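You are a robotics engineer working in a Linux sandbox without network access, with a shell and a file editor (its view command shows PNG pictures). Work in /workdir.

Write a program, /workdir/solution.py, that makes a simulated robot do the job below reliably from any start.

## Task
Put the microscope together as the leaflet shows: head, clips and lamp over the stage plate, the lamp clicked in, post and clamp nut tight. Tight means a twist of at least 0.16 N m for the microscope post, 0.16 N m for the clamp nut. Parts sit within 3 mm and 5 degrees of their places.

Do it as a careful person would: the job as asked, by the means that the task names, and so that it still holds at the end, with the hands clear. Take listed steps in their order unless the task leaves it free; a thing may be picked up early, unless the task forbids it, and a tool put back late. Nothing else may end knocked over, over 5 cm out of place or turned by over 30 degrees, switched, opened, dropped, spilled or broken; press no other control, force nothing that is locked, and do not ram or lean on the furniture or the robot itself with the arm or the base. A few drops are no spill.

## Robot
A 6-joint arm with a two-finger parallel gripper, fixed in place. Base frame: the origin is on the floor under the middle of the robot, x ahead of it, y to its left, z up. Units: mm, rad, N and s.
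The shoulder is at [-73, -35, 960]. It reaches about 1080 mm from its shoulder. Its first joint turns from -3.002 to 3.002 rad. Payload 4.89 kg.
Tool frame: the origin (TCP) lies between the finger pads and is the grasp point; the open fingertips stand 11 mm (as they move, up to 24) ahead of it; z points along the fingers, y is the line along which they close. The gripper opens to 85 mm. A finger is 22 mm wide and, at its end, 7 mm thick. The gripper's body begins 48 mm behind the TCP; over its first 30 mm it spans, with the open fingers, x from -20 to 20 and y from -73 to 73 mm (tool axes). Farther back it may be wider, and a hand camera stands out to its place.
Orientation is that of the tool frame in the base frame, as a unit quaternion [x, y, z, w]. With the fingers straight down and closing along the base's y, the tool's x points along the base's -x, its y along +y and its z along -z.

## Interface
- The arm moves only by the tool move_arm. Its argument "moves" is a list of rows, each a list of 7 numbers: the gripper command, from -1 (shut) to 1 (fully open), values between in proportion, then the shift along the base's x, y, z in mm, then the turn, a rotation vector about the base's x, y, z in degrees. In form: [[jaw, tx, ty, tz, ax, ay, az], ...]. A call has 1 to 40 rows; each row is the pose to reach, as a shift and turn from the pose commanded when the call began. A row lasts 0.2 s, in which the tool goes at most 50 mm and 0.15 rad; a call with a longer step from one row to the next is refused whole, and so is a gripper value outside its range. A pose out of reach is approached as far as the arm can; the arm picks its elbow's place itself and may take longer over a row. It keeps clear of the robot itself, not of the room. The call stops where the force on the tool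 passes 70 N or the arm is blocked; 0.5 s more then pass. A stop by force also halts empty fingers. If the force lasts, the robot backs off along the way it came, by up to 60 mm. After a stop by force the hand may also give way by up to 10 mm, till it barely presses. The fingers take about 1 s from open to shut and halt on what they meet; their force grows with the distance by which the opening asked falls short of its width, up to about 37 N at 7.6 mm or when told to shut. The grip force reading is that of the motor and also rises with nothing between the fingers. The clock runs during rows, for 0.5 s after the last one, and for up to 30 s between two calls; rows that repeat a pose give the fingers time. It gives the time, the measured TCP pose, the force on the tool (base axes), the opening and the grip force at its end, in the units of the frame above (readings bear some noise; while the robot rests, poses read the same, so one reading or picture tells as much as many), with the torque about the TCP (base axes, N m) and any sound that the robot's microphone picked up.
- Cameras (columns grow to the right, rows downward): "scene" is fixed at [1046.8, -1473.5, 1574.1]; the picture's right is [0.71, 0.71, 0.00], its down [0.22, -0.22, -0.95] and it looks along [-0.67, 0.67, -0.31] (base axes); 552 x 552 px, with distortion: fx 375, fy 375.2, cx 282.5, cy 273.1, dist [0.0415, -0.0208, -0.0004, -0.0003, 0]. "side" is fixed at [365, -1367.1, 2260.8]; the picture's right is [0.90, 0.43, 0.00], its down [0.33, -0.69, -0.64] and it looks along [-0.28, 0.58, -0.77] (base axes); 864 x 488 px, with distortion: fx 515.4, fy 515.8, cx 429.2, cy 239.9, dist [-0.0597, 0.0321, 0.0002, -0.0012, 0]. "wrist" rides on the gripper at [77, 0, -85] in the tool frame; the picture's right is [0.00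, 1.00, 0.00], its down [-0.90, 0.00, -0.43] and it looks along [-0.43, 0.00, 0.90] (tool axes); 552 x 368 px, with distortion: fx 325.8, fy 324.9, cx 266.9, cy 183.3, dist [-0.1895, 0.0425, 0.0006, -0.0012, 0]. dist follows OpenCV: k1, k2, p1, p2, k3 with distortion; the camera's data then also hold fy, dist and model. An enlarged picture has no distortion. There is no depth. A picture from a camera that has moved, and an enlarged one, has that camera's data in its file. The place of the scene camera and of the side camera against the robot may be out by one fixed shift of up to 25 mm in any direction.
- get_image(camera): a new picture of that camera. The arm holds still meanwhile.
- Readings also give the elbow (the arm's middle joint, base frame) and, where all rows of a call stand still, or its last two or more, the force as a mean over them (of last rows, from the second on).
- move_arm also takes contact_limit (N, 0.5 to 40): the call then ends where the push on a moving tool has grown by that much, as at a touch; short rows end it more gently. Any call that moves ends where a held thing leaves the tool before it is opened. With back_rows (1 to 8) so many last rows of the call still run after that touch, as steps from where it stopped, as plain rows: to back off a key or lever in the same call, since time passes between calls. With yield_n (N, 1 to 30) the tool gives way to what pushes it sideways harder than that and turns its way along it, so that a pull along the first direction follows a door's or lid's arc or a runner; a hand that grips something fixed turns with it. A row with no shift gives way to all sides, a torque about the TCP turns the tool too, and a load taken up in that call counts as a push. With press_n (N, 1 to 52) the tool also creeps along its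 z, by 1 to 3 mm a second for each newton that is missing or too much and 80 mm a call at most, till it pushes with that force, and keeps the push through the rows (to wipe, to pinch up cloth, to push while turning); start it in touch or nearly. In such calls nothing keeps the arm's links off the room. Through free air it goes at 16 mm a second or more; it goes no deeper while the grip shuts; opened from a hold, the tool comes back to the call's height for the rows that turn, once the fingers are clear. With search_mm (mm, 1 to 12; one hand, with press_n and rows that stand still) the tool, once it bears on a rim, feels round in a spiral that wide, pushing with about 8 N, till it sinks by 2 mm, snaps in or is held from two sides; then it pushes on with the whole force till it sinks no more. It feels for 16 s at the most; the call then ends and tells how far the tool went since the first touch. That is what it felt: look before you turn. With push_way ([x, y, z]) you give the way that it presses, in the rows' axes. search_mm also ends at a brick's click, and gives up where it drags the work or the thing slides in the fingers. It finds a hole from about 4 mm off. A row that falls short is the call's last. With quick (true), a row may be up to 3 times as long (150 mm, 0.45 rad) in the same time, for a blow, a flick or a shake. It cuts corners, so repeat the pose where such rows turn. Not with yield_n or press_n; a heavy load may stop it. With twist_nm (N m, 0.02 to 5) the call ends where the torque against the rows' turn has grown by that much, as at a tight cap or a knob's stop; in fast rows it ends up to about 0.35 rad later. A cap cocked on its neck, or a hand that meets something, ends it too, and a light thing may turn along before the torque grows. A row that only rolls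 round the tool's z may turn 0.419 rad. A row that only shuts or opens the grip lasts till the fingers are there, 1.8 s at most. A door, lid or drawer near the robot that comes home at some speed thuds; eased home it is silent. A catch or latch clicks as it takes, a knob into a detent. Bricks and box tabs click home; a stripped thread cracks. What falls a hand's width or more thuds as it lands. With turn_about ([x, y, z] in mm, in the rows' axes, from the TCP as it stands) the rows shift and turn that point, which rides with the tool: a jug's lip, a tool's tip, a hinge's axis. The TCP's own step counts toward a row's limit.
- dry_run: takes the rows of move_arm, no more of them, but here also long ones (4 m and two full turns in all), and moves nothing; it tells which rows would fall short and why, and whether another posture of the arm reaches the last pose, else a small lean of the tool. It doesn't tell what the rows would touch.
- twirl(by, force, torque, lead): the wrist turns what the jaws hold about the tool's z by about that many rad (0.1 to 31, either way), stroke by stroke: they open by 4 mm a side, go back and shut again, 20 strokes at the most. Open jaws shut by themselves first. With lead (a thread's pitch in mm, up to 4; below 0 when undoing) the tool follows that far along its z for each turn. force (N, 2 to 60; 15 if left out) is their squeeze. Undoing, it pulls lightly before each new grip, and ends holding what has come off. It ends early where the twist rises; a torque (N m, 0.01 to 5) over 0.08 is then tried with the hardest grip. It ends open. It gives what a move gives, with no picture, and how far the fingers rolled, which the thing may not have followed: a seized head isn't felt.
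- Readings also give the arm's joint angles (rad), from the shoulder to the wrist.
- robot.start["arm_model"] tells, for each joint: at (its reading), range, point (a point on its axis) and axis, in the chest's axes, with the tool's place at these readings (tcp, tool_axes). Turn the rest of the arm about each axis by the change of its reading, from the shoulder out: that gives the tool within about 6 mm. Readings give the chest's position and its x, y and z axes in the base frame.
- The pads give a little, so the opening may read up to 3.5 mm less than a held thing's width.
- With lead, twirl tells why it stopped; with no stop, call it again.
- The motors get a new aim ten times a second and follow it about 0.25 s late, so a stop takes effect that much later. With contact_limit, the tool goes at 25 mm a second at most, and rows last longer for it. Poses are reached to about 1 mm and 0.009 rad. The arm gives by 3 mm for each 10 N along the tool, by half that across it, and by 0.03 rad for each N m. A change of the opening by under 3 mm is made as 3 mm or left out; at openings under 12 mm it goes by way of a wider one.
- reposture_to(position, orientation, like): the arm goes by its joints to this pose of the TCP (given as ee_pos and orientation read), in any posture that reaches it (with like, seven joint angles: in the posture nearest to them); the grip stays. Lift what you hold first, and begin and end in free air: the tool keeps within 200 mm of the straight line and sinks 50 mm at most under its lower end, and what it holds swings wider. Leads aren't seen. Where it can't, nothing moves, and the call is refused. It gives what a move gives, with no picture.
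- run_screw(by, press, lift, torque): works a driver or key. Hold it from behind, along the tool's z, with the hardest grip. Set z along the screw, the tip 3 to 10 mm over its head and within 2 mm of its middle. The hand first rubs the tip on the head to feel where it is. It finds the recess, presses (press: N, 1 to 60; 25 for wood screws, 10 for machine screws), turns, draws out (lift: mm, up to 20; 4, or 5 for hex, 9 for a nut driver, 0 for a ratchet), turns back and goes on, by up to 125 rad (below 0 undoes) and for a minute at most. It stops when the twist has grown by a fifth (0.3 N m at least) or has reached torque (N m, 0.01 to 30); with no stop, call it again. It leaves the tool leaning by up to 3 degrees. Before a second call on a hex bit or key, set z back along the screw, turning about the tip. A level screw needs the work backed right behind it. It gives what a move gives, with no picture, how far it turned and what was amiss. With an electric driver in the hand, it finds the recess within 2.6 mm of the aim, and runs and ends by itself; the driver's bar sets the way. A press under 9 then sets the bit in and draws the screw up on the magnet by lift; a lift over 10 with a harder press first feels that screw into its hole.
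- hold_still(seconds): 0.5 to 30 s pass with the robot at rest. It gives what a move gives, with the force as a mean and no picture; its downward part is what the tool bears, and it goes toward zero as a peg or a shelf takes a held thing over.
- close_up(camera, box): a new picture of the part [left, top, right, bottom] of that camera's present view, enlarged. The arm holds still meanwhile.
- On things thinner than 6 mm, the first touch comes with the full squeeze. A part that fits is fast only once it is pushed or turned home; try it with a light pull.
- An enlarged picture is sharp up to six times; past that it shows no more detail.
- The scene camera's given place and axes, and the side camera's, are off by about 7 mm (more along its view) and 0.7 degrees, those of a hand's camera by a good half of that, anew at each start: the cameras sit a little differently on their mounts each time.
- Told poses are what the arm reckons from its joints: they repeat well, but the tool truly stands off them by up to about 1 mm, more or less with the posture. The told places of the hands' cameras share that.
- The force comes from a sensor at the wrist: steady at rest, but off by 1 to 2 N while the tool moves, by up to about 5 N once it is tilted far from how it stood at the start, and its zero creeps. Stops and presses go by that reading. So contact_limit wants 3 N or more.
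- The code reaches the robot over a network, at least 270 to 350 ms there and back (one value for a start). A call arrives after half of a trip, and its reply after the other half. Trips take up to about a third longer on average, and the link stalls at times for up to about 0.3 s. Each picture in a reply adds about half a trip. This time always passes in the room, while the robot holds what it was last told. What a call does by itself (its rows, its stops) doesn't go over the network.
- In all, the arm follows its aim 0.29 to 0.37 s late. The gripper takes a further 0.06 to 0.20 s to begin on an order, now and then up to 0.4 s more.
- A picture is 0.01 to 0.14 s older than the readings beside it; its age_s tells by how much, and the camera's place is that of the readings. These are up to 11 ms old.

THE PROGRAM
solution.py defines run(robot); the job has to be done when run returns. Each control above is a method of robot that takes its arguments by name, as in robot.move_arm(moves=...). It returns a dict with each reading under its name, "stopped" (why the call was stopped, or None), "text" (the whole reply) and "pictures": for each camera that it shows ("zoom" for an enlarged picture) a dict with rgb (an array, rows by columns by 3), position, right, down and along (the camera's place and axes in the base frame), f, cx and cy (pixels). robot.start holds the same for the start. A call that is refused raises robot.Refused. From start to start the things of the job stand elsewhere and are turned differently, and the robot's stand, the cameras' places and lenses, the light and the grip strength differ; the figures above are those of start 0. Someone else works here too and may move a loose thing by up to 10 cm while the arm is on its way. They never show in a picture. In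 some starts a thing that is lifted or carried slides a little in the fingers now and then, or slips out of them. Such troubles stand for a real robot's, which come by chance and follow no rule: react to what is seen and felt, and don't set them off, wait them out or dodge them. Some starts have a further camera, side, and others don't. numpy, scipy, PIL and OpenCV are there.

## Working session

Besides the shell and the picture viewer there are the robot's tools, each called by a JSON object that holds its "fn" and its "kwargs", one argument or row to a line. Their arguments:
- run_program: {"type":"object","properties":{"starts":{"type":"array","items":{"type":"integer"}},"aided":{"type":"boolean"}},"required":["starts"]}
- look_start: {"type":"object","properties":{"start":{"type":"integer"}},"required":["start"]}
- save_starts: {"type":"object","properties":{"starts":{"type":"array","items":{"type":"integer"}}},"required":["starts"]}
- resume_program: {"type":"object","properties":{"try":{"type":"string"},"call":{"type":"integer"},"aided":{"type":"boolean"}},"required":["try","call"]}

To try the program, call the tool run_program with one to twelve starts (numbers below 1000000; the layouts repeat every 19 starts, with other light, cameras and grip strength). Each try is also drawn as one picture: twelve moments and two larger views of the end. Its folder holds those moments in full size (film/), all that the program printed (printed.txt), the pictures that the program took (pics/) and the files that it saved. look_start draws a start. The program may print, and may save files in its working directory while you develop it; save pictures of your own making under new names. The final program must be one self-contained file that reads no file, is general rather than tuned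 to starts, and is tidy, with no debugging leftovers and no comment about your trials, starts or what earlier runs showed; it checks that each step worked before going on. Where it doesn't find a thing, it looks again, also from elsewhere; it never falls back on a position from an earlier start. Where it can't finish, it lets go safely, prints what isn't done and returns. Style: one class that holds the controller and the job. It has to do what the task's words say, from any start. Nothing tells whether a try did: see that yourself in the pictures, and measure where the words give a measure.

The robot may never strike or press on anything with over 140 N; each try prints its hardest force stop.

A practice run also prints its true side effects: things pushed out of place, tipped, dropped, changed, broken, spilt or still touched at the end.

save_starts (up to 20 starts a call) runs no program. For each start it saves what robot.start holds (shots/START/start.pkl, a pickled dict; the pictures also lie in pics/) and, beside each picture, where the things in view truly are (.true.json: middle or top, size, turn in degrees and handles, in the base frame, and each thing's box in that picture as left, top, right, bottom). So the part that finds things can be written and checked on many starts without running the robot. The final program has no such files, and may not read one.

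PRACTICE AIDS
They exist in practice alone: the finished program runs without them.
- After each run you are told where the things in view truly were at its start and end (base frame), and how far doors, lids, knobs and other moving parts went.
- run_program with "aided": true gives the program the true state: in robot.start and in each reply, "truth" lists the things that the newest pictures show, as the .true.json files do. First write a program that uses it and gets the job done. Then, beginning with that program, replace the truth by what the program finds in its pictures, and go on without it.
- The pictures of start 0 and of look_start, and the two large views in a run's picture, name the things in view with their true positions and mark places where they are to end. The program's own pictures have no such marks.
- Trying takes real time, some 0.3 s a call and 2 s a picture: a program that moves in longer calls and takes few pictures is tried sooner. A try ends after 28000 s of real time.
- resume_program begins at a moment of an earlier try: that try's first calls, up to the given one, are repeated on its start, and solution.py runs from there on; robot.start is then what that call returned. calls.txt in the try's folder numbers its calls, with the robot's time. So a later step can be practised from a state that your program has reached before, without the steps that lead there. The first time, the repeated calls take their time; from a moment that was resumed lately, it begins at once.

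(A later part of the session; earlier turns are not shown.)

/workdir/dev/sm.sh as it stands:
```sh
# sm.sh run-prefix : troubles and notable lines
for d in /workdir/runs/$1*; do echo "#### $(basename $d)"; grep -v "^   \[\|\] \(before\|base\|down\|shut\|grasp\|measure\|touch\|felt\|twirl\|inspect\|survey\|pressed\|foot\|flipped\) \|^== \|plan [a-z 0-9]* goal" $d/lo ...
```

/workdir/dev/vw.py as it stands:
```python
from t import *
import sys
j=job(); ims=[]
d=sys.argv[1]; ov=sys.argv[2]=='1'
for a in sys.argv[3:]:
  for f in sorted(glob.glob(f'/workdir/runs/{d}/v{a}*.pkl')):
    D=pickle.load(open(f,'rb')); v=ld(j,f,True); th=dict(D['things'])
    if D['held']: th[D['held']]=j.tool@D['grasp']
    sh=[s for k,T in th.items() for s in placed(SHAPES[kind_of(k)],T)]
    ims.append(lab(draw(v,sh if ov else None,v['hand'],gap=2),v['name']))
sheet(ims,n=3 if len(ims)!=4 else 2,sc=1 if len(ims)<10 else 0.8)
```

{"fn": "run_program", "kwargs": {
  "starts": [38,39,54,47,53,43]
}}

```text
start 38: the program ran to its end; ended at 1999 s after 691 calls; force stops 0; side effects: none; picture: runs/021_start38/film.png
truly, at the start (base frame, mm): round stage plate middle [187.0, 823.0, 754.0], turned -47.0 degrees; stage clip middle [103.0, 776.0, 758.0], turned -47.0 degrees; stage clip middle [134.0, 742.0, 758.0], turned -47.0 degrees; stop ring middle [89.0, 841.0, 750.0], turned -47.0 degrees; focus arm middle [46.0, 917.0, 764.0], turned -47.0 degrees; microscope head middle [438.0, 439.0, 797.0], turned -87.0 degrees; eyepiece middle [350.0, 553.0, 766.0], turned -46.0 degrees; eyepiece middle [395.0, 506.0, 766.0], turned -46.0 degrees; spot lamp middle [421.0, 542.0, 752.0], turned -84.0 degrees; microscope post middle [140.0, 888.0, 811.0], turned -47.0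 degrees; clamp nut middle [47.0, 802.0, 753.0], turned -47.0 degrees
truly, at the end (base frame, mm): round stage plate middle [272.0, 677.0, 762.0], turned -50.0 degrees; stage clip middle [270.0, 706.0, 763.0], turned -45.0 degrees; stage clip middle [300.0, 677.0, 763.0], turned -45.0 degrees; stop ring middle [330.0, 736.0, 842.0], turned -68.0 degrees; focus arm middle [297.0, 703.0, 868.0], turned -45.0 degrees; microscope head middle [271.0, 677.0, 889.0], turned -45.0 degrees; eyepiece middle [241.0, 687.0, 937.0], turned -37.0 degrees; eyepiece middle [281.0, 648.0, 937.0], turned 30.0 degrees; spot lamp middle [325.0, 679.0, 788.0], turned -45.0 degrees; microscope post middle [330.0, 736.0, 833.0], turned -81.0 degrees; clamp nut middle [330.0, 736.0, 897.0], turned 169.0 degrees; microscope foot middle [289.0, 695.0, 759.0], turned -45.0 degrees; microscope leaflet middle [502.0, 890.0, 873.0], turned -49.0 degrees; blue parts tray middle [448.0, 530.0, 748.0], turned -46.0 degrees
plate: the fingers did not close on it as they should
plate: there is no way to grip it
plate: there is no way to grip it
plate: there is no way to grip it
plate: there is no way to grip it
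plate: there is no way to grip it
ring: there is no way to grip it
plate: there is no way to grip it
plate: there is no way to grip it
plate: there is no way to grip it
plate: there is no way to grip it
plate: there is no way to grip it
plate: there is no way to grip it
plate: there is no way to grip it
plate: there is no way to grip it
plate: there is no way to grip it
plate: there is no way to grip it
plate: there is no way to grip it
plate: there is no way to grip it
plate: there is no way to grip it
Stopped: the plate could not be fitted. Not done: plate.

start 39: the program ran to its end; ended at 1919 s after 719 calls; force stops 0; side effects: none; picture: runs/021_start39/film.png
truly, at the start (base frame, mm): round stage plate middle [163.0, 791.0, 754.0], turned -49.0 degrees; stage clip middle [53.0, 727.0, 749.0], turned -11.0 degrees; stage clip middle [106.0, 713.0, 758.0], turned -49.0 degrees; stop ring middle [65.0, 813.0, 750.0], turned -49.0 degrees; focus arm middle [25.0, 890.0, 764.0], turned -49.0 degrees; microscope head middle [479.0, 458.0, 797.0], turned -53.0 degrees; eyepiece middle [324.0, 515.0, 766.0], turned -53.0 degrees; eyepiece middle [393.0, 401.0, 766.0], turned -138.0 degrees; spot lamp middle [446.0, 542.0, 752.0], turned -92.0 degrees; microscope post middle [118.0, 858.0, 811.0], turned -49.0 degrees; clamp nut middle [22.0, 776.0, 753.0], turned -49.0 degrees; microscope foot middle [251.0, 661.0, 759.0], turned -45.0 degrees; blue parts tray middle [73.0, 827.0, 748.0], turned -49.0 degrees
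truly, at the end (base frame, mm): round stage plate middle [233.0, 644.0, 762.0], turned -47.0 degrees; stage clip middle [262.0, 643.0, 763.0], turned -45.0 degrees; stage clip middle [233.0, 672.0, 763.0], turned -44.0 degrees; stop ring middle [292.0, 702.0, 842.0], turned -85.0 degrees; focus arm middle [259.0, 669.0, 868.0], turned -46.0 degrees; microscope head middle [233.0, 644.0, 889.0], turned -46.0 degrees; eyepiece middle [203.0, 654.0, 937.0], turned -73.0 degrees; eyepiece middle [274.0, 536.0, 762.0], turned -150.0 degrees; spot lamp middle [287.0, 645.0, 788.0], turned -45.0 degrees; microscope post middle [292.0, 702.0, 833.0], turned -79.0 degrees; clamp nut middle [292.0, 702.0, 897.0], turned -166.0 degrees; blue parts tray middle [419.0, 482.0, 748.0], turned -53.0 degrees; microscope foot middle [251.0, 661.0, 759.0], turned -45.0 degrees; microscope leaflet middle [485.0, 807.0, 873.0], turned -45.0 degrees
plate: the fingers did not close on it as they should
plate: the fingers did not close on it as they should
plate: the fingers did not close on it as they should
plate: the fingers did not close on it as they should
plate: there is no way to grip it
plate: there is no way to grip it
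eyepiece 1: it has been moved
eyepiece 2: it slipped out of the fingers
eyepiece 2: there is no free way for the hand
eyepiece 2: there is no free way for the hand
eyepiece 2: there is no free way for the hand
eyepiece 2: there is no free way for the hand
eyepiece 2: there is no free way for the hand
eyepiece 2: there is no free way for the hand
eyepiece 2: there is no free way for the hand
Stopped: the eyepiece 2 could not be fitted. Not done: eyepiece 2.

start 54: the program ran to its end; ended at 1378 s after 460 calls; force stops 0; side effects: none; picture: runs/021_start54/film.png
truly, at the start (base frame, mm): round stage plate middle [620.0, 495.0, 754.0], turned -90.0 degrees; stage clip middle [534.0, 518.0, 758.0], turned -73.0 degrees; stage clip middle [526.0, 472.0, 758.0], turned -90.0 degrees; stop ring middle [560.0, 575.0, 750.0], turned -90.0 degrees; focus arm middle [580.0, 660.0, 764.0], turned -90.0 degrees; microscope head middle [599.0, 42.0, 797.0], turned -100.0 degrees; eyepiece middle [535.0, 195.0, 766.0], turned -100.0 degrees; eyepiece middle [505.0, 41.0, 766.0], turned -12.0 degrees; spot lamp middle [647.0, 107.0, 753.0], turned -106.0 degrees; microscope post middle [630.0, 575.0, 811.0], turned -90.0 degrees; clamp nut middle [503.0, 575.0, 753.0], turned -90.0 degrees; microscope foot middle [595.0, 340.0, 759.0], turned -90.0 degrees; blue parts tray middle [575.0, 102.0, 748.0], turned -100.0 degrees
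truly, at the end (base frame, mm): round stage plate middle [569.0, 334.0, 762.0], turned -62.0 degrees; stage clip middle [589.0, 313.0, 763.0], turned -90.0 degrees; stage clip middle [589.0, 355.0, 763.0], turned -89.0 degrees; stop ring middle [652.0, 334.0, 842.0], turned -106.0 degrees; focus arm middle [606.0, 327.0, 868.0], turned -81.0 degrees; microscope head middle [518.0, 111.0, 797.0], turned 91.0 degrees; eyepiece middle [535.0, 195.0, 766.0], turned -100.0 degrees; eyepiece middle [505.0, 41.0, 766.0], turned -12.0 degrees; spot lamp middle [608.0, 297.0, 788.0], turned -90.0 degrees; microscope post middle [652.0, 334.0, 833.0], turned -102.0 degrees; clamp nut middle [652.0, 334.0, 897.0], turned 142.0 degrees; microscope foot middle [594.0, 334.0, 759.0], turned -90.0 degrees; blue parts tray middle [575.0, 102.0, 748.0], turned -100.0 degrees; microscope leaflet middle [874.0, 288.0, 873.0], turned -108.0 degrees
truly, parts that move: brown mailer front wall turns from 90 (shut) to 0 (open) degrees: 0 at the start, 0 to 0 on the way, 0 at the end; brown mailer right front ear turns from 90 (shut) to 0 (open) degrees: -0 at the start, -0 to -0 on the way, -0 at the end; brown mailer right inner wall turns from 90 (shut) to 0 (open) degrees: 0 at the start, 0 to 0 on the way, 0 at the end
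plate: there is no way to grip it
plate: there is no way to grip it
plate: the fingers did not close on it as they should
plate: it slipped out of the fingers
arm: it does not come free
plate: there is no way to grip it
plate: there is no way to grip it
plate: there is no way to grip it
plate: there is no way to grip it
plate: there is no way to grip it
plate: there is no way to grip it
plate: there is no way to grip it
plate: there is no way to grip it
Stopped: the plate could not be fitted. Not done: plate, clip 1, clip 2, lamp, arm, head, eyepiece 1, eyepiece 2.

start 47: the program ran to its end; ended at 306 s after 111 calls; force stops 0; side effects: none; picture: runs/021_start47/film.png
truly, at the start (base frame, mm): round stage plate middle [230.0, 859.0, 754.0], turned -45.0 degrees; stop ring middle [142.0, 882.0, 750.0], turned -45.0 degrees; focus arm middle [85.0, 947.0, 764.0], turned -45.0 degrees; microscope head middle [556.0, 550.0, 797.0], turned -52.0 degrees; eyepiece middle [400.0, 605.0, 766.0], turned -52.0 degrees; eyepiece middle [483.0, 649.0, 766.0], turned 87.0 degrees; spot lamp middle [483.0, 523.0, 752.0], turned 89.0 degrees; microscope post middle [180.0, 923.0, 811.0], turned -45.0 degrees; clamp nut middle [91.0, 833.0, 753.0], turned -45.0 degrees; blue parts tray middle [496.0, 572.0, 748.0], turned -52.0 degrees; microscope foot middle [322.0, 732.0, 759.0], turned -45.0 degrees
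truly, at the end (base frame, mm): round stage plate middle [304.0, 714.0, 762.0], turned -95.0 degrees; stage clip middle [147.0, 809.0, 758.0], turned -45.0 degrees; stage clip middle [180.0, 776.0, 758.0], turned -45.0 degrees; stop ring middle [142.0, 882.0, 750.0], turned -45.0 degrees; focus arm middle [85.0, 947.0, 764.0], turned -45.0 degrees; microscope head middle [556.0, 550.0, 797.0], turned -52.0 degrees; eyepiece middle [400.0, 605.0, 766.0], turned -52.0 degrees; eyepiece middle [483.0, 649.0, 766.0], turned 87.0 degrees; spot lamp middle [483.0, 523.0, 752.0], turned 89.0 degrees; microscope post middle [180.0, 923.0, 811.0], turned -45.0 degrees; clamp nut middle [91.0, 833.0, 753.0], turned -45.0 degrees; microscope foot middle [322.0, 732.0, 759.0], turned -45.0 degrees; microscope leaflet middle [479.0, 957.0, 873.0], turned -49.0 degrees; blue parts tray middle [496.0, 572.0, 748.0], turned -52.0 degrees; blue parts tray middle [138.0, 887.0, 748.0], turned -45.0 degrees
plate: there is no way to grip it
plate: there is no way to grip it
plate: there is no way to grip it
plate: there is no way to grip it
plate: there is no way to grip it
plate: there is no way to grip it
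plate: there is no way to grip it
plate: there is no way to grip it
Stopped: the plate could not be fitted. Not done: plate, clip 1, clip 2, lamp, post, ring, arm, nut, head, eyepiece 1, eyepiece 2.

start 53: the program ran to its end; ended at 298 s after 111 calls; force stops 0; side effects: none; picture: runs/021_start53/film.png
truly, at the start (base frame, mm): round stage plate middle [159.0, 718.0, 754.0], turned -45.0 degrees; stage clip middle [109.0, 635.0, 758.0], turned -45.0 degrees; stop ring middle [67.0, 747.0, 750.0], turned 75.0 degrees; focus arm middle [14.0, 806.0, 764.0], turned -45.0 degrees; microscope head middle [486.0, 395.0, 797.0], turned -50.0 degrees; eyepiece middle [328.0, 446.0, 766.0], turned -50.0 degrees; eyepiece middle [417.0, 333.0, 766.0], turned 82.0 degrees; spot lamp middle [355.0, 386.0, 752.0], turned -175.0 degrees; microscope post middle [110.0, 781.0, 811.0], turned -45.0 degrees; clamp nut middle [20.0, 692.0, 753.0], turned -45.0 degrees; blue parts tray middle [425.0, 416.0, 748.0], turned -50.0 degrees; microscope foot middle [251.0, 590.0, 759.0], turned -45.0 degrees
truly, at the end (base frame, mm): round stage plate middle [234.0, 573.0, 762.0], turned -56.0 degrees; stage clip middle [96.0, 640.0, 752.0], turned -49.0 degrees; stage clip middle [109.0, 635.0, 758.0], turned -45.0 degrees; stop ring middle [67.0, 747.0, 750.0], turned 75.0 degrees; focus arm middle [14.0, 806.0, 764.0], turned -45.0 degrees; microscope head middle [486.0, 395.0, 797.0], turned -50.0 degrees; eyepiece middle [328.0, 446.0, 766.0], turned -50.0 degrees; eyepiece middle [417.0, 333.0, 766.0], turned 82.0 degrees; spot lamp middle [355.0, 386.0, 752.0], turned -175.0 degrees; microscope post middle [110.0, 781.0, 811.0], turned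 -45.0 degrees; clamp nut middle [20.0, 692.0, 753.0], turned -45.0 degrees; microscope foot middle [251.0, 590.0, 759.0], turned -45.0 degrees; blue parts tray middle [67.0, 746.0, 748.0], turned -45.0 degrees; microscope leaflet middle [481.0, 774.0, 873.0], turned -34.0 degrees
plate: there is no way to grip it
plate: there is no way to grip it
plate: there is no way to grip it
plate: there is no way to grip it
plate: there is no way to grip it
plate: there is no way to grip it
plate: there is no way to grip it
plate: there is no way to grip it
Stopped: the plate could not be fitted. Not done: plate, clip 1, clip 2, lamp, post, ring, arm, nut, head, eyepiece 1, eyepiece 2.

start 43: the program ran to its end; ended at 323 s after 112 calls; force stops 0; side effects: none; picture: runs/021_start43/film.png
truly, at the start (base frame, mm): round stage plate middle [232.0, 797.0, 754.0], turned -47.0 degrees; stage clip middle [127.0, 721.0, 752.0], turned -36.0 degrees; stage clip middle [179.0, 716.0, 758.0], turned -47.0 degrees; stop ring middle [134.0, 815.0, 750.0], turned -47.0 degrees; focus arm middle [91.0, 891.0, 764.0], turned -47.0 degrees; microscope head middle [525.0, 447.0, 797.0], turned -39.0 degrees; eyepiece middle [360.0, 466.0, 766.0], turned -39.0 degrees; eyepiece middle [467.0, 415.0, 766.0], turned 51.0 degrees; spot lamp middle [430.0, 528.0, 752.0], turned -130.0 degrees; microscope post middle [185.0, 863.0, 811.0], turned -47.0 degrees; clamp nut middle [92.0, 776.0, 753.0], turned -47.0 degrees; blue parts tray middle [461.0, 455.0, 748.0], turned -39.0 degrees
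truly, at the end (base frame, mm): round stage plate middle [304.0, 643.0, 762.0], turned -56.0 degrees; stage clip middle [127.0, 721.0, 752.0], turned -36.0 degrees; stage clip middle [179.0, 716.0, 758.0], turned -47.0 degrees; stop ring middle [134.0, 815.0, 750.0], turned -47.0 degrees; focus arm middle [91.0, 891.0, 764.0], turned -47.0 degrees; microscope head middle [525.0, 447.0, 797.0], turned -39.0 degrees; eyepiece middle [360.0, 466.0, 766.0], turned -39.0 degrees; eyepiece middle [467.0, 415.0, 766.0], turned 51.0 degrees; spot lamp middle [430.0, 528.0, 752.0], turned -130.0 degrees; microscope post middle [185.0, 863.0, 811.0], turned -47.0 degrees; clamp nut middle [92.0, 776.0, 753.0], turned -47.0 degrees; microscope foot middle [322.0, 661.0, 759.0], turned -45.0 degrees; microscope leaflet middle [467.0, 910.0, 873.0], turned -35.0 degrees; blue parts tray middle [461.0, 455.0, 748.0], turned -39.0 degrees; blue parts tray middle [142.0, 829.0, 748.0], turned -47.0 degrees
plate: there is no way to grip it
plate: there is no way to grip it
plate: there is no way to grip it
plate: there is no way to grip it
plate: there is no way to grip it
plate: there is no way to grip it
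plate: there is no way to grip it
plate: there is no way to grip it
Stopped: the plate could not be fitted. Not done: plate, clip 1, clip 2, lamp, post, ring, arm, nut, head, eyepiece 1, eyepiece 2.
```

```bash
cd /workdir/dev; sh sm.sh 021
```

```text
#### 021_start38
plate: the fingers did not close on it as they should
[136] plan eyepiece 2 floor cost 1.2 lean (0 0) w 29 held 19.0 play 6 6
[183] turned lamp 0.00 [0.1 0.4 1.3] [ 0.1  0.1 -0. ] F=[-0.4 -0.3  0. ]
[213] firm post -0.11 [-0.4 -0.4  3.5] [-0.2  0.  12.3] F=[-0.1  0.1 -0.4]
plate: there is no way to grip it
plate: there is no way to grip it
plate: there is no way to grip it
plate: there is no way to grip it
plate: there is no way to grip it
ring: there is no way to grip it
[405] turned arm 0.00 [ 0.5 -0.  -0.1] [0.  0.3 0.7] F=[-2.  -2.7  0.1]
[454] turned arm 0.00 [ 0.8 -0.1 -0.4] [-0.2  0.3  0.6] F=[-0.3  0.9  2.9]
plate: there is no way to grip it
plate: there is no way to grip it
plate: there is no way to grip it
plate: there is no way to grip it
plate: there is no way to grip it
plate: there is no way to grip it
plate: there is no way to grip it
plate: there is no way to grip it
plate: there is no way to grip it
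plate: there is no way to grip it
plate: there is no way to grip it
plate: there is no way to grip it
plate: there is no way to grip it
plate[30] plate[74] clip1[78] clip2[102] lamp[126] post[191] ring[219] arm[244] nut[269] plate[306] plate[354] clip1[358] clip2[362] post[366] ring[370] plate[386] clip2[390] arm[394] nut[412] arm[443] nut[461] plate[486] head[534] eyepiece1[570] eyepiece2[596] plate[630] 
#### 021_start39
plate: the fingers did not close on it as they should
plate: the fingers did not close on it as they should
plate: the fingers did not close on it as they should
plate: the fingers did not close on it as they should
[172] plan lamp floor cost 3.4 lean (22 23) w 18 held 16.0 play 3.5 6
[215] turned lamp 0.00 [-0.1 -0.2  1.2] [-0.2  0.2 -0.2] F=[0.5 0.5 0.1]
[245] firm post 0.13 [-0.1 -0.3  4. ] [-0.1 -0.3 19.7] F=[ 2.6  0.2 -0.4]
plate: there is no way to grip it
plate: there is no way to grip it
[374] turned arm 0.00 [0.6 0.6 0.2] [-0.2  0.7  0.4] F=[0.6 0.9 0.2]
eyepiece 1: it has been moved
[479] search eyepiece 1 0.85  at [373.3 453.9 767.5] tilt 0
eyepiece 2: it slipped out of the fingers
[544] search eyepiece 2 none
[550] search eyepiece 2 0.28  at [276.4 533.2 757.8] tilt 93
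[562] plan eyepiece 2 floor cost 5.1 lean (40 60) w 29 held 7.5 play 6 6
eyepiece 2: there is no free way for the hand
[586] plan eyepiece 2 floor cost 4.5 lean (40 60) w 29 held 11.0 play 6 6
eyepiece 2: there is no free way for the hand
[610] plan eyepiece 2 floor cost 5.0 lean (41 60) w 29 held 8.0 play 6 6
eyepiece 2: there is no free way for the hand
[634] plan eyepiece 2 floor cost 4.9 lean (41 60) w 29 held 8.5 play 6 6
eyepiece 2: there is no free way for the hand
[658] plan eyepiece 2 floor cost 4.6 lean (40 60) w 29 held 10.5 play 6 6
eyepiece 2: there is no free way for the hand
   [537] w=0.0 F=[ 0.6 -0.1 -0.5] heard: thud, thud | stopped in row 8: the held thing left the tool; the commanded pose is now the measured one
plate[30] clip1[118] clip2[142] lamp[166] post[223] ring[251] arm[275] nut[299] plate[331] clip2[355] ring[359] arm[363] nut[381] plate[406] ring[410] head[414] eyepiece1[450] ring[517] eyepiece2[521] 
#### 021_start43
plate: there is no way to grip it
plate: there is no way to grip it
plate: there is no way to grip it
plate: there is no way to grip it
plate: there is no way to grip it
plate: there is no way to grip it
plate: there is no way to grip it
plate: there is no way to grip it
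Stopped: the plate could not be fitted. Not done: plate, clip 1, clip 2, lamp, post, ring, arm, nut, head, eyepiece 1, e
plate[30] 
#### 021_start47
plate: there is no way to grip it
plate: there is no way to grip it
plate: there is no way to grip it
plate: there is no way to grip it
plate: there is no way to grip it
plate: there is no way to grip it
plate: there is no way to grip it
plate: there is no way to grip it
Stopped: the plate could not be fitted. Not done: plate, clip 1, clip 2, lamp, post, ring, arm, nut, head, eyepiece 1, e
plate[30] 
#### 021_start53
plate: there is no way to grip it
plate: there is no way to grip it
plate: there is no way to grip it
plate: there is no way to grip it
plate: there is no way to grip it
plate: there is no way to grip it
plate: there is no way to grip it
plate: there is no way to grip it
Stopped: the plate could not be fitted. Not done: plate, clip 1, clip 2, lamp, post, ring, arm, nut, head, eyepiece 1, e
plate[30] 
#### 021_start54
plate: there is no way to grip it
plate: there is no way to grip it
plate: the fingers did not close on it as they should
plate: it slipped out of the fingers
[104] search plate 0.67  at [566.9 334.8 759. ] tilt 2
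[176] plan head floor cost 1.2 lean (0 0) w 50 held 26.0 play 6 6
[197] plan lamp floor cost 1.3 lean (6 8) w 18 held 20.0 play 6 6
[241] turned lamp 0.00 [-1.7 -3.   1.9] [-0.3  0.2 -0.3] F=[0.2 0.8 0.2]
[272] firm post 0.10 [-0.2  0.3  5.1] [ 0.1  0.  19.7] F=[0.3 0.4 0. ]
arm: it does not come free
[323] search arm 0.51  at [589.5 663.3 762. ] tilt 0
plate: there is no way to grip it
plate: there is no way to grip it
plate: there is no way to grip it
plate: there is no way to grip it
plate: there is no way to grip it
plate: there is no way to grip it
plate: there is no way to grip it
plate: there is no way to grip it
Stopped: the plate could not be fitted. Not done: plate, clip 1, clip 2, lamp, arm, head, eyepiece 1, eyepiece 2.
   [97] w=0.0 F=[-0.6  0.   1.8] the tool went since the first touch: [2.5, -12.0, 3.1] | stopped in row 8: the held thing left the tool; the commanded pose is 
   [315] w=56.4 F=[ 0.4  0.6 -0.2] stopped in row 5: the held thing left the tool; the commanded pose is now the measured one
plate[30] clip1[116] clip2[141] lamp[166] post[249] ring[278] arm[302] clip1[357] clip2[361] nut[365] plate[399] 
```

```bash
cd /workdir/dev; for s in 38 39 43 47 53 54; do echo $s; grep "plate" ../runs/021_start$s/log.txt | grep -v "no way\|^==\|survey\|before\|down\|grasp" | cut -c1-130 | head -9; done; python3 vw.py 021_start47 1 052 054 062;cp ../pics/m1.png ../pics/m2.png
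```

```text
38
[36] measure plate 0.77 [ 0.4 -0.1  0.5] [-0.1  0.2 -0. ] at [186.8 823.7 754. ] tilt 0
[36] plan plate goal cost 3.7 lean (0 0) w 58 held 4.0 play 6 6
[42] shut plate 0.86 [-0.1 -0.3  0.5] [ 0.2 -0.4  0.1] w=57.2
[47] touch plate 2.65 [0.1 0.4 2.6] [ 0.1 -0.1 -0.1] F=[-0.2  0.6  0.5]
[48] felt plate 2.55 [0.8 0.2 2.5] [0.1 0.  2. ] F=[-0.6 -1.   0.3]
[55] measure plate 0.79 GOAL [-1.   0.3  1.2] [ -0.6  -2.  118. ]
[55] plan plate goal cost 7.4 lean (2 0) w 58 held 2.0 play 6 6
plate: the fingers did not close on it as they should
[66] measure plate 0.79 GOAL [ 0.3 -0.8  1.4] [  0.8  -2.  118.1]
39
[36] measure plate 0.87 [ 0.1  0.1 -0.1] [-0.1  0.1  0.2] at [162.  790.8 755.4] tilt 0
[36] plan plate goal cost 3.7 lean (0 0) w 58 held 4.0 play 6 6
[42] shut plate 0.88 [-0.2  0.3  0. ] [-0.1 -0.3 -0. ] w=58.1
[47] touch plate 0.82 [-0.2  0.1  0.8] [ 0.4  0.3 -0.2] F=[ 0.  -0.8  4.4]
[54] measure plate 0.79 GOAL [ 0.  -0.9  1.8] [  3.   -0.3 113.1]
[54] plan plate goal cost 6.8 lean (2 0) w 58 held 2.5 play 3.5 6
plate: the fingers did not close on it as they should
[65] measure plate 0.80 GOAL [-0.2 -0.8  1.5] [  3.1   0.7 113.2]
[69] plan plate goal cost 7.3 lean (3 0) w 58 held 2.0 play 6 6
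43
[36] measure plate 0.83 [ 0.5 -0.1  0.2] [-0.1  0.2  0.1] at [232.2 797.3 754.4] tilt 0
[36] plan plate goal cost 3.7 lean (0 0) w 58 held 4.0 play 6 6
[42] shut plate 0.87 [-0.4 -0.2  0.2] [ 0.2 -0.2 -0.1] w=58.0
[47] touch plate 2.71 [-0.   0.7  2.7] [-0.1 -0.3  0. ] F=[-1.4  1.2  0.8]
[48] felt plate 2.90 [-0.5 -0.3  2.9] [ 0.1 -0.9  1.3] F=[-0.7  2.1  0.2]
[55] measure plate 0.85 GOAL [ 0.4 -0.5  0.7] [ 2.3 -1.2 98.7]
[59] measure plate 0.84 GOAL [ 0.5 -0.6  0.8] [ 2.3 -1.9 98.6]
[67] measure plate 0.80 GOAL [ 0.6 -0.8  0.6] [ 2.2 -0.8 98.7]
[75] measure plate 0.84 GOAL [ 0.5 -0.7  0.6] [ 2.2 -1.1 98.7]
47
[36] measure plate 0.81 [-0.7  0.1  1.2] [-0.1 -0.2 -0.1] at [229.5 859.4 755.2] tilt 0
[36] plan plate goal cost 3.8 lean (0 0) w 58 held 4.0 play 6 6
[42] shut plate 0.87 [-0.8 -0.5  0.6] [ 0.1 -0.2  0.1] w=57.0
[47] touch plate 1.87 [ 0.1 -0.1  1.9] [0.3 0.1 0.1] F=[-0.5  0.1  1.9]
[54] measure plate 0.79 GOAL [ 0.3 -0.5  0.9] [ 2.8 -1.7 97.1]
[58] measure plate 0.84 GOAL [ 0.3 -0.4  0.6] [ 2.8 -1.  97.2]
[66] measure plate 0.86 GOAL [ 0.4 -0.5  0.5] [ 2.7 -1.4 97.2]
[74] measure plate 0.85 GOAL [ 0.5 -0.5  0.5] [ 2.7 -1.1 97.2]
[82] measure plate 0.87 GOAL [ 0.5 -0.5  0.6] [ 2.7 -1.2 97.2]
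53
[36] measure plate 0.81 [-0.9  1.5 -1.9] [-0.   0.2 -0. ] at [159.  718.5 754.6] tilt 0
[36] plan plate goal cost 3.7 lean (0 1) w 58 held 4.0 play 6 6
[42] shut plate 0.85 [ 0.1 -0.8  0.3] [-0.2 -0.5 -0.3] w=57.7
[47] touch plate 2.18 [-0.3 -0.3  2.2] [ 0.2 -0.3  0. ] F=[0.7 0.2 1.2]
[54] measure plate 0.81 GOAL [ 0.6 -0.4  1. ] [  2.8  -2.3 107.9]
[58] measure plate 0.81 GOAL [ 0.6 -0.3  1.1] [  2.7  -2.3 107.9]
[66] measure plate 0.81 GOAL [ 0.5 -0.4  0.9] [  2.7  -2.3 107.9]
[74] measure plate 0.81 GOAL [ 0.9 -0.5  1.3] [  2.4  -2.4 107.9]
[82] measure plate 0.84 GOAL [ 0.6 -0.3  0.6] [  2.8  -2.4 107.9]
54
[36] measure plate 0.81 [-1.3  0.3  2.5] [-0.2 -0.  -0. ] at [619.9 495.2 754.4] tilt 0
[36] plan plate goal cost 3.7 lean (0 1) w 58 held 4.0 play 6 6
[42] shut plate 0.86 [-0.8 -0.3  0.2] [ 0.1 -0.1 -0. ] w=57.1
[47] touch plate 1.08 [ 0.2 -0.4  1.1] [ 0.1  0.1 -0.1] F=[-0.3  0.   1. ]
[54] measure plate 0.75 GOAL [ 0.5 -0.1  0.6] [  3.2  -2.2 113.6]
[58] measure plate 0.79 GOAL [ 0.5 -0.2  0.5] [  2.9  -2.2 113.5]
[66] measure plate 0.73 GOAL [-0.1 -0.6  2. ] [  0.6  -3.1 113.3]
[70] plan plate goal cost 6.8 lean (2 1) w 58 held 2.5 play 3.5 6
plate: the fingers did not close on it as they should
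```

View /workdir/pics/m2.png

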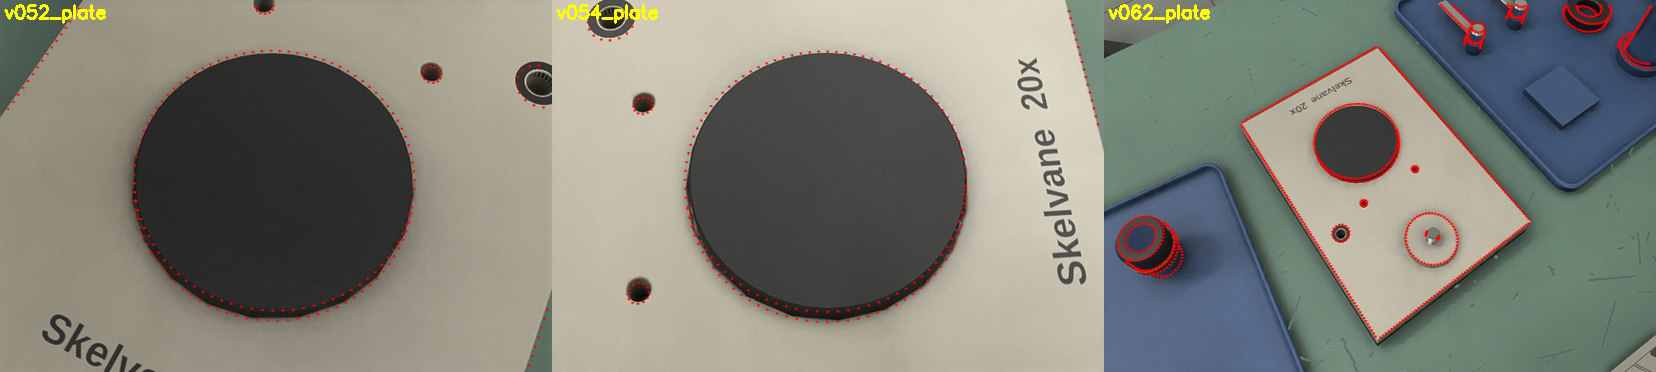

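```bash
cd /workdir/dev; wc -l *.py *.sh | tail -60; cat mk.sh; cat geo.py
```

```text
     5 a1.py
    18 a10.py
    18 a11.py
    13 a12.py
    11 a13.py
    23 a14.py
    19 a15.py
     6 a16.py
     6 a17.py
    17 a18.py
    18 a19.py
    12 a2.py
    10 a20.py
    20 a21.py
    19 a22.py
    24 a23.py
    13 a24.py
     7 a3.py
    16 a4.py
     4 a5.py
    15 a6.py
    16 a7.py
    23 a8.py
     9 a9.py
    98 base.py
  1506 core.py
   168 ctl_1.py
    96 ctl_2.py
   214 ctl_3.py
   277 ctl_4.py
   277 ctl_5.py
    58 dbg.py
    16 e1.py
    16 e2.py
    47 e3.py
     6 ed.py
    24 f1.py
    11 f2.py
    30 f3.py
    28 f4.py
    34 f5.py
   301 geo.py
    13 mont.py
   173 parts.py
     4 r0.py
     8 r1.py
    14 r2.py
    10 r3.py
    17 r4.py
    10 r5.py
    45 t.py
    52 tools.py
    11 vw.py
     3 lg.sh
     1 mk.sh
     1 pr.sh
     2 sm.sh
  3913 total
cd /workdir/dev; cat geo.py parts.py ctl_*.py > core.py; cat core.py "$@" > ../solution.py
import functools
import itertools

import cv2
import numpy as np
from scipy import ndimage
from scipy.spatial import KDTree
from scipy.spatial.transform import Rotation

X, Y, Z = np.eye(3)
OTHER, DARK, LIGHT, CHROME = range(4)


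def unit(v):
    v = np.asarray(v, float)
    return v / np.linalg.norm(v, axis=-1, keepdims=True)


def rotvec(v):
    return cv2.Rodrigues(np.asarray(v, float))[0]


def rot(axis, degrees):
    return rotvec(unit(axis) * np.radians(degrees))


def swing(a, b):
    """The least rotation that takes direction a to direction b."""
    a, b = unit(a), unit(b)
    axis = np.cross(a, b)
    if np.linalg.norm(axis) < 1e-9:
        axis = np.cross(a, Y if abs(a[1]) < 0.9 else X)
    return rotvec(unit(axis) * np.arccos(np.clip(a @ b, -1, 1)))


def turn_between(a, b):
    """Rotation vector (base axes) that takes rotation a to rotation b."""
    return Rotation.from_matrix(b[:3, :3] @ a[:3, :3].T).as_rotvec()


def pose(p=(0, 0, 0), R=None):
    T = np.eye(4)
    T[:3, 3] = p
    if R is not None:
        T[:3, :3] = R
    return T


def inv(T):
    return pose(-T[:3, :3].T @ T[:3, 3], T[:3, :3].T)


def apply(T, points):
    return np.asarray(points, float) @ T[:3, :3].T + T[:3, 3]


def lathe(profile, colour, at=None, rims=(), limbs=()):
    """A turned shape from (radius, height) pairs, running counter-clockwise round the material.

    rims and limbs index the corners and sides whose outlines are sharp enough to measure by."""
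    return dict(profile=np.array(profile, float), colour=colour, at=pose() if at is None else at,
                rims=rims, limbs=limbs)


def box(low, high, colour, at=None, edges=''):
    """A box; edges holds 't' for those round its top, 'b' its bottom and 'v' the upright ones."""
    return dict(low=np.array(low, float), high=np.array(high, float), colour=colour,
                at=pose() if at is None else at, edges=edges)


def placed(shapes, T):
    return [dict(s, at=T @ s['at']) for s in shapes]


def circle(r, z, gap):
    a = np.linspace(0, 2 * np.pi, max(12, int(2 * np.pi * r / gap)), endpoint=False)
    return np.c_[r * np.cos(a), r * np.sin(a), np.full(len(a), z)]


def surface(shapes, gap=2.5):
    """Points about gap mm apart all over the shapes."""
    def spaced(a, b):
        return np.linspace(a, b, 2 + int(np.linalg.norm(b - a) / gap))

    clouds = []
    for s in shapes:
        if 'profile' in s:
            sides = zip(s['profile'], s['profile'][1:])
            points = np.vstack([circle(r, z, gap) for a, b in sides for r, z in spaced(a, b)])
        else:
            points = np.stack(np.meshgrid(*map(spaced, s['low'], s['high'])), axis=-1).reshape(-1, 3)
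            points = points[np.any((points == s['low']) | (points == s['high']), axis=1)]
        clouds.append(apply(s['at'], points))
    points = np.vstack(clouds)
    return points[np.unique(np.round(points / (0.4 * gap)), axis=0, return_index=True)[1]]


def cast(shapes, eye, points):
    """First hit of the rays from eye through points: fraction of the way, and colour (-1: none)."""
    best = np.full(len(points), np.inf)
    colour = np.full(len(points), -1)
    with np.errstate(all='ignore'):
        for s in shapes:
            R = s['at'][:3, :3]
            o = (eye - s['at'][:3, 3]) @ R
            d = (points - eye) @ R
            if 'profile' in s:
                (r0, z0), (r1, z1) = s['profile'][:-1].T[:, :, None], s['profile'][1:].T[:, :, None]
                z1 = np.where(z1 == z0, z0 + 0.01, z1)
                k = (r1 - r0) / (z1 - z0)
                ro = r0 + k * (o[2] - z0)
                a = d[:, 0] ** 2 + d[:, 1] ** 2 - (k * d[:, 2]) ** 2
                b = d[:, :2] @ o[:2] - k * ro * d[:, 2]
                root = np.sqrt(b * b - a * (o[:2] @ o[:2] - ro * ro))
                t = np.stack([(-b - root) / a, (-b + root) / a])
                u = (o[2] + t * d[:, 2] - z0) / (z1 - z0)
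                t = np.where((u >= 0) & (u <= 1) & (t > 0), t, np.inf).min(axis=(0, 1))
            else:
                ta, tb = (s['low'] - o) / d, (s['high'] - o) / d
                near, far = np.minimum(ta, tb).max(axis=1), np.maximum(ta, tb).min(axis=1)
                t = np.where((near <= far) & (near > 0), near, np.inf)
            colour[t < best] = s['colour']
            best = np.minimum(best, t)
    return best, colour


def outline(shapes, eye, gap, counts=None):
    """Points and tangents along the edges and limbs of shapes, about gap mm apart, as seen from eye."""
    points, tangents = [], []

    def line(a, b, T):
        n = max(2, int(np.linalg.norm(b - a) / gap))
        points.append(apply(T, a + np.outer((np.arange(n) + 1) / (n + 1), b - a)))
        tangents.append(np.tile(T[:3, :3] @ unit(b - a), (n, 1)))

    for s in shapes:
        T = s['at']
        if 'profile' in s:
            o = (eye - T[:3, 3]) @ T[:3, :3]
            for i in s['rims']:
                rim = circle(*s['profile'][i], gap)
                points.append(apply(T, rim))
                tangents.append(unit(np.cross(Z, rim)) @ T[:3, :3].T)
            for i in s['limbs']:
                (r0, z0), (r1, z1) = s['profile'][i:i + 2]
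                c = (r0 + (r1 - r0) * (o[2] - z0) / (z1 - z0)) / (np.hypot(o[0], o[1]) + 1e-9)
                if abs(c) < 0.9:
                    for a in np.arctan2(o[1], o[0]) + np.array([1, -1]) * np.arccos(c):
                        e = np.array([np.cos(a), np.sin(a), 0])
                        line(e * r0 + Z * z0, e * r1 + Z * z1, T)
        else:
            (x0, y0, z0), (x1, y1, z1) = s['low'], s['high']
            ring = np.array([[x0, y0, 0], [x1, y0, 0], [x1, y1, 0], [x0, y1, 0], [x0, y0, 0]])
            for a, b in zip(ring, ring[1:]):
                for kind, p, q in (('t', a + Z * z1, b + Z * z1), ('b', a + Z * z0, b + Z * z0),
                                   ('v', a + Z * z0, a + Z * z1)):
                    if kind in s['edges']:
                        line(p, q, T)
    if not points:
        return np.zeros((0, 3)), np.zeros((0, 3))
    return np.vstack(points), np.vstack(tangents)


def project(view, points):
    c = (points - view['T'][:3, 3]) @ view['T'][:3, :3]
    return c[..., :2] / np.maximum(c[..., 2:], 1.0) * view['f'] + view['c']


def sample(image, uv):
    """Bilinear values of image at the pixel places uv (rows, columns, 2)."""
    return cv2.remap(image, uv.astype(np.float32), None, cv2.INTER_LINEAR, borderMode=cv2.BORDER_REPLICATE)


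def seen_edges(view, shapes, others, gap):
    """The visible outline points of shapes, with their pixels and unit normals in the picture."""
    eye = view['T'][:3, 3]
    points, tangents = outline(shapes, eye, gap)
    uv = project(view, points)
    h, w = view['image'].shape[:2]
    keep = (uv[:, 0] > 4) & (uv[:, 0] < w - 5) & (uv[:, 1] > 4) & (uv[:, 1] < h - 5)
    keep &= (1 - cast(shapes + others, eye, points)[0]) * np.linalg.norm(points - eye, axis=1) < 0.8
    along = unit(project(view, points + 0.2 * tangents) - uv + 1e-9)
    return points[keep], uv[keep], np.c_[-along[:, 1], along[:, 0]][keep]


def edge_offsets(view, uv, normal, reach):
    """Signed distance in pixels to the nearest clear edge along each normal, and its strength."""
    steps = np.arange(-np.ceil(reach) - 2, np.ceil(reach) + 2.1, 0.5)
    across = uv[:, None] + steps[None, :, None] * normal[:, None]
    side = np.c_[normal[:, 1], -normal[:, 0]][:, None] * 1.5
    values = sum(sample(view['image'], across + k * side) for k in (-1, 0, 1)) / 3
    slope = np.linalg.norm(values[:, 4:] - values[:, :-4], axis=2) / 2
    steps = steps[3:-3]
    left, mid, right = slope[:, :-2], slope[:, 1:-1], slope[:, 2:]
    merit = ((mid >= left) & (mid > right)) * np.sqrt(np.minimum(mid, 25)) * np.exp(-(steps / reach) ** 2)
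    rows, i = np.arange(len(uv)), merit.argmax(axis=1)
    left, mid, right = left[rows, i], mid[rows, i], right[rows, i]
    fine = np.clip(0.5 * (left - right) / (left - 2 * mid + right - 1e-6), -0.5, 0.5)
    return steps[i] + 0.5 * fine, mid * (merit[rows, i] > 0)


def fit(shapes, T, views, others=(), reaches=(2.5, 1.6, 1.0, 0.6, 0.4, 0.3), slack=(5, 5, 5, 5, 5, 5),
        axes=np.eye(3), pivot=(0, 0, 0), wobble=0.3, camera=None):
    """Refines the pose T till the outlines of shapes lie on the edges in the views.

    slack is how far T may be off, in mm along and degrees about axes; wobble how far each view's
    place may be. With camera (the mount's error so far) that is refined too. Returns the pose,
    the share of the outline that found an edge, the mount's error, and each view's own shift."""
    prior = np.r_[slack[:3], np.radians(slack[3:]), [10, 10, 15], np.radians([1, 1, 1]), [wobble] * 3 * len(views)]
    prior = 1 / prior ** 2
    total, support = np.zeros(len(prior)), 0.0
    for reach in reaches:
        centre, rows, offsets, weights, scales = apply(T, pivot), [], [], [], []
        for i, view in enumerate(views):
            at = view['T'] if camera is None else view['told'] @ camera
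            view = dict(view, T=pose(total[12 + 3 * i:15 + 3 * i]) @ at)
            px = view['f'] / np.linalg.norm(centre - at[:3, 3])
            hidden = list(others) + view.get('hand', [])
            points, uv, normal = seen_edges(view, placed(shapes, T), hidden, max(0.7, 3 / px))
            if len(points) < 5:
                continue
            offset, strength = edge_offsets(view, uv, normal, max(1.6, reach * px))
            c = apply(inv(view['T']), points)
            slope = np.c_[normal, -np.sum(normal * c[:, :2], axis=1) / c[:, 2]] * view['f'] / c[:, 2:]
            world = slope @ at[:3, :3].T
            row = np.zeros((len(points), len(prior)))
            row[:, :6] = np.c_[world @ axes, np.cross(points - centre, world) @ axes]
            if camera is not None:
                row[:, 6:12] = -np.c_[slope, np.cross(c, slope)]
            row[:, 12 + 3 * i:15 + 3 * i] = -world
            rows.append(row)
            offsets.append(offset)
            weights.append(np.clip((strength - 1.2) / 4, 0, 1))
            scales.append(np.tile([max(0.6, 0.4 * reach * px), max(1.0, 0.25 * px)], (len(points), 1)))
        if not rows:
            return T, 0.0, camera, total[12:].reshape(-1, 3)
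        J, offset, weight, scale = np.vstack(rows), np.concatenate(offsets), np.concatenate(weights), np.vstack(scales)
        step = np.zeros(len(prior))
        for _ in range(6):
            w = weight / (1 + ((offset - J @ step) / scale[:, 0]) ** 2) ** 2 / scale[:, 0] ** 2 / 3
            step = np.linalg.solve((J.T * w) @ J + np.diag(prior), (J.T * w) @ offset - prior * total)
        total += step
        support = float(np.mean(weight * (np.abs(offset - J @ step) < scale[:, 1])))
        T = pose(centre + axes @ step[:3], rotvec(axes @ step[3:6])) @ pose(-centre) @ T
        if camera is not None:
            camera = camera @ pose(step[6:9], rotvec(step[9:12]))
    return T, support, camera, total[12:].reshape(-1, 3)


def from_above(view, image, height, low, high, cell):
    """The image laid onto a level plane; rows run along y and columns along x."""
    x, y = np.meshgrid(np.arange(low[0], high[0], cell), np.arange(low[1], high[1], cell))
    uv = project(view, np.dstack([x, y, np.full(x.shape, height)]))
    return cv2.remap(image, uv.astype(np.float32), None, cv2.INTER_LINEAR)


def probes(shapes, count=50):
    """Three groups of (x, y, z, colour) rows: points on top of, all over and just beside the shapes."""
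    cloud, eye = surface(shapes), 1e4 * Z
    x, y = np.meshgrid(*(np.arange(cloud[:, i].min() - 6, cloud[:, i].max() + 6) for i in (0, 1)))
    share, colour = (a.reshape(x.shape) for a in cast(shapes, eye, np.c_[x.ravel(), y.ravel(), 0 * x.ravel()]))
    distance, nearest = ndimage.distance_transform_edt(colour < 0, return_indices=True)
    plain = DARK if np.all(colour <= DARK) else CHROME
    table = np.dstack([x, y, 1e4 * (1 - share[tuple(nearest)]), np.where(colour < 0, plain, colour)])
    top, beside = table[ndimage.binary_erosion(colour > OTHER)], table[(distance > 3) & (distance < 5)]
    matt = [s for s in shapes if s['colour'] in (DARK, LIGHT)]
    body = np.pad(surface(matt), ((0, 0), (0, 1)), constant_values=OTHER) if matt else top
    return [rows[np.random.default_rng(0).permutation(len(rows))[:count]] for rows in (top, body, beside)]


def sweep(views, shapes, rests, area, size, cell=2.0):
    """Scored poses on the level area of this size at which the colours in the views suit the shapes."""
    pad = int(80 / cell)
    columns, rows = (int(length / cell) for length in size)
    x, y = np.meshgrid(*(cell * (np.arange(-pad, n + pad) - n / 2) for n in (columns, rows)))

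    @functools.cache
    def layer(colour, level):
        points = apply(area, np.dstack([x, y, np.full(x.shape, 3.0 * level)]))
        seen = np.array([sample(v['classes'][colour], project(v, points)) for v in views])
        return np.where(np.isfinite(seen).sum(axis=0) > 1, np.fmin.reduce(seen), 0)

    def match(group, R):
        shifts = np.round(group[:, :3] @ R.T / [cell, cell, 3]).astype(int) + [pad, pad, 0]
        return sum(layer(colour, level)[j:j + rows, i:i + columns]
                   for (i, j, level), colour in zip(shifts, group[:, 3])) / len(group)

    found = []
    for k, rest in enumerate(rests):
        top, body, beside = probes(placed(shapes, rest))
        for R in (rot(Z, yaw) for yaw in range(0, 360, 6)):
            score = np.sqrt(match(top, R)) * match(body, R) * (1 - 0.65 * match(beside, R))
            for j, i in np.argwhere((score > 0.36) & (score == ndimage.maximum_filter(score, 9))):
                place = [x[j + pad, i + pad], y[j + pad, i + pad], 0]
                found.append((float(score[j, i]) * (0.9 if k else 1.0), area @ pose(place, R) @ rest))
    return found


def corners_of(boxes):
    """All corners of boxes given by their low and high ones."""
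    return boxes[:, np.array(list(np.ndindex(2, 2, 2))), np.arange(3)].reshape(-1, 3)
```

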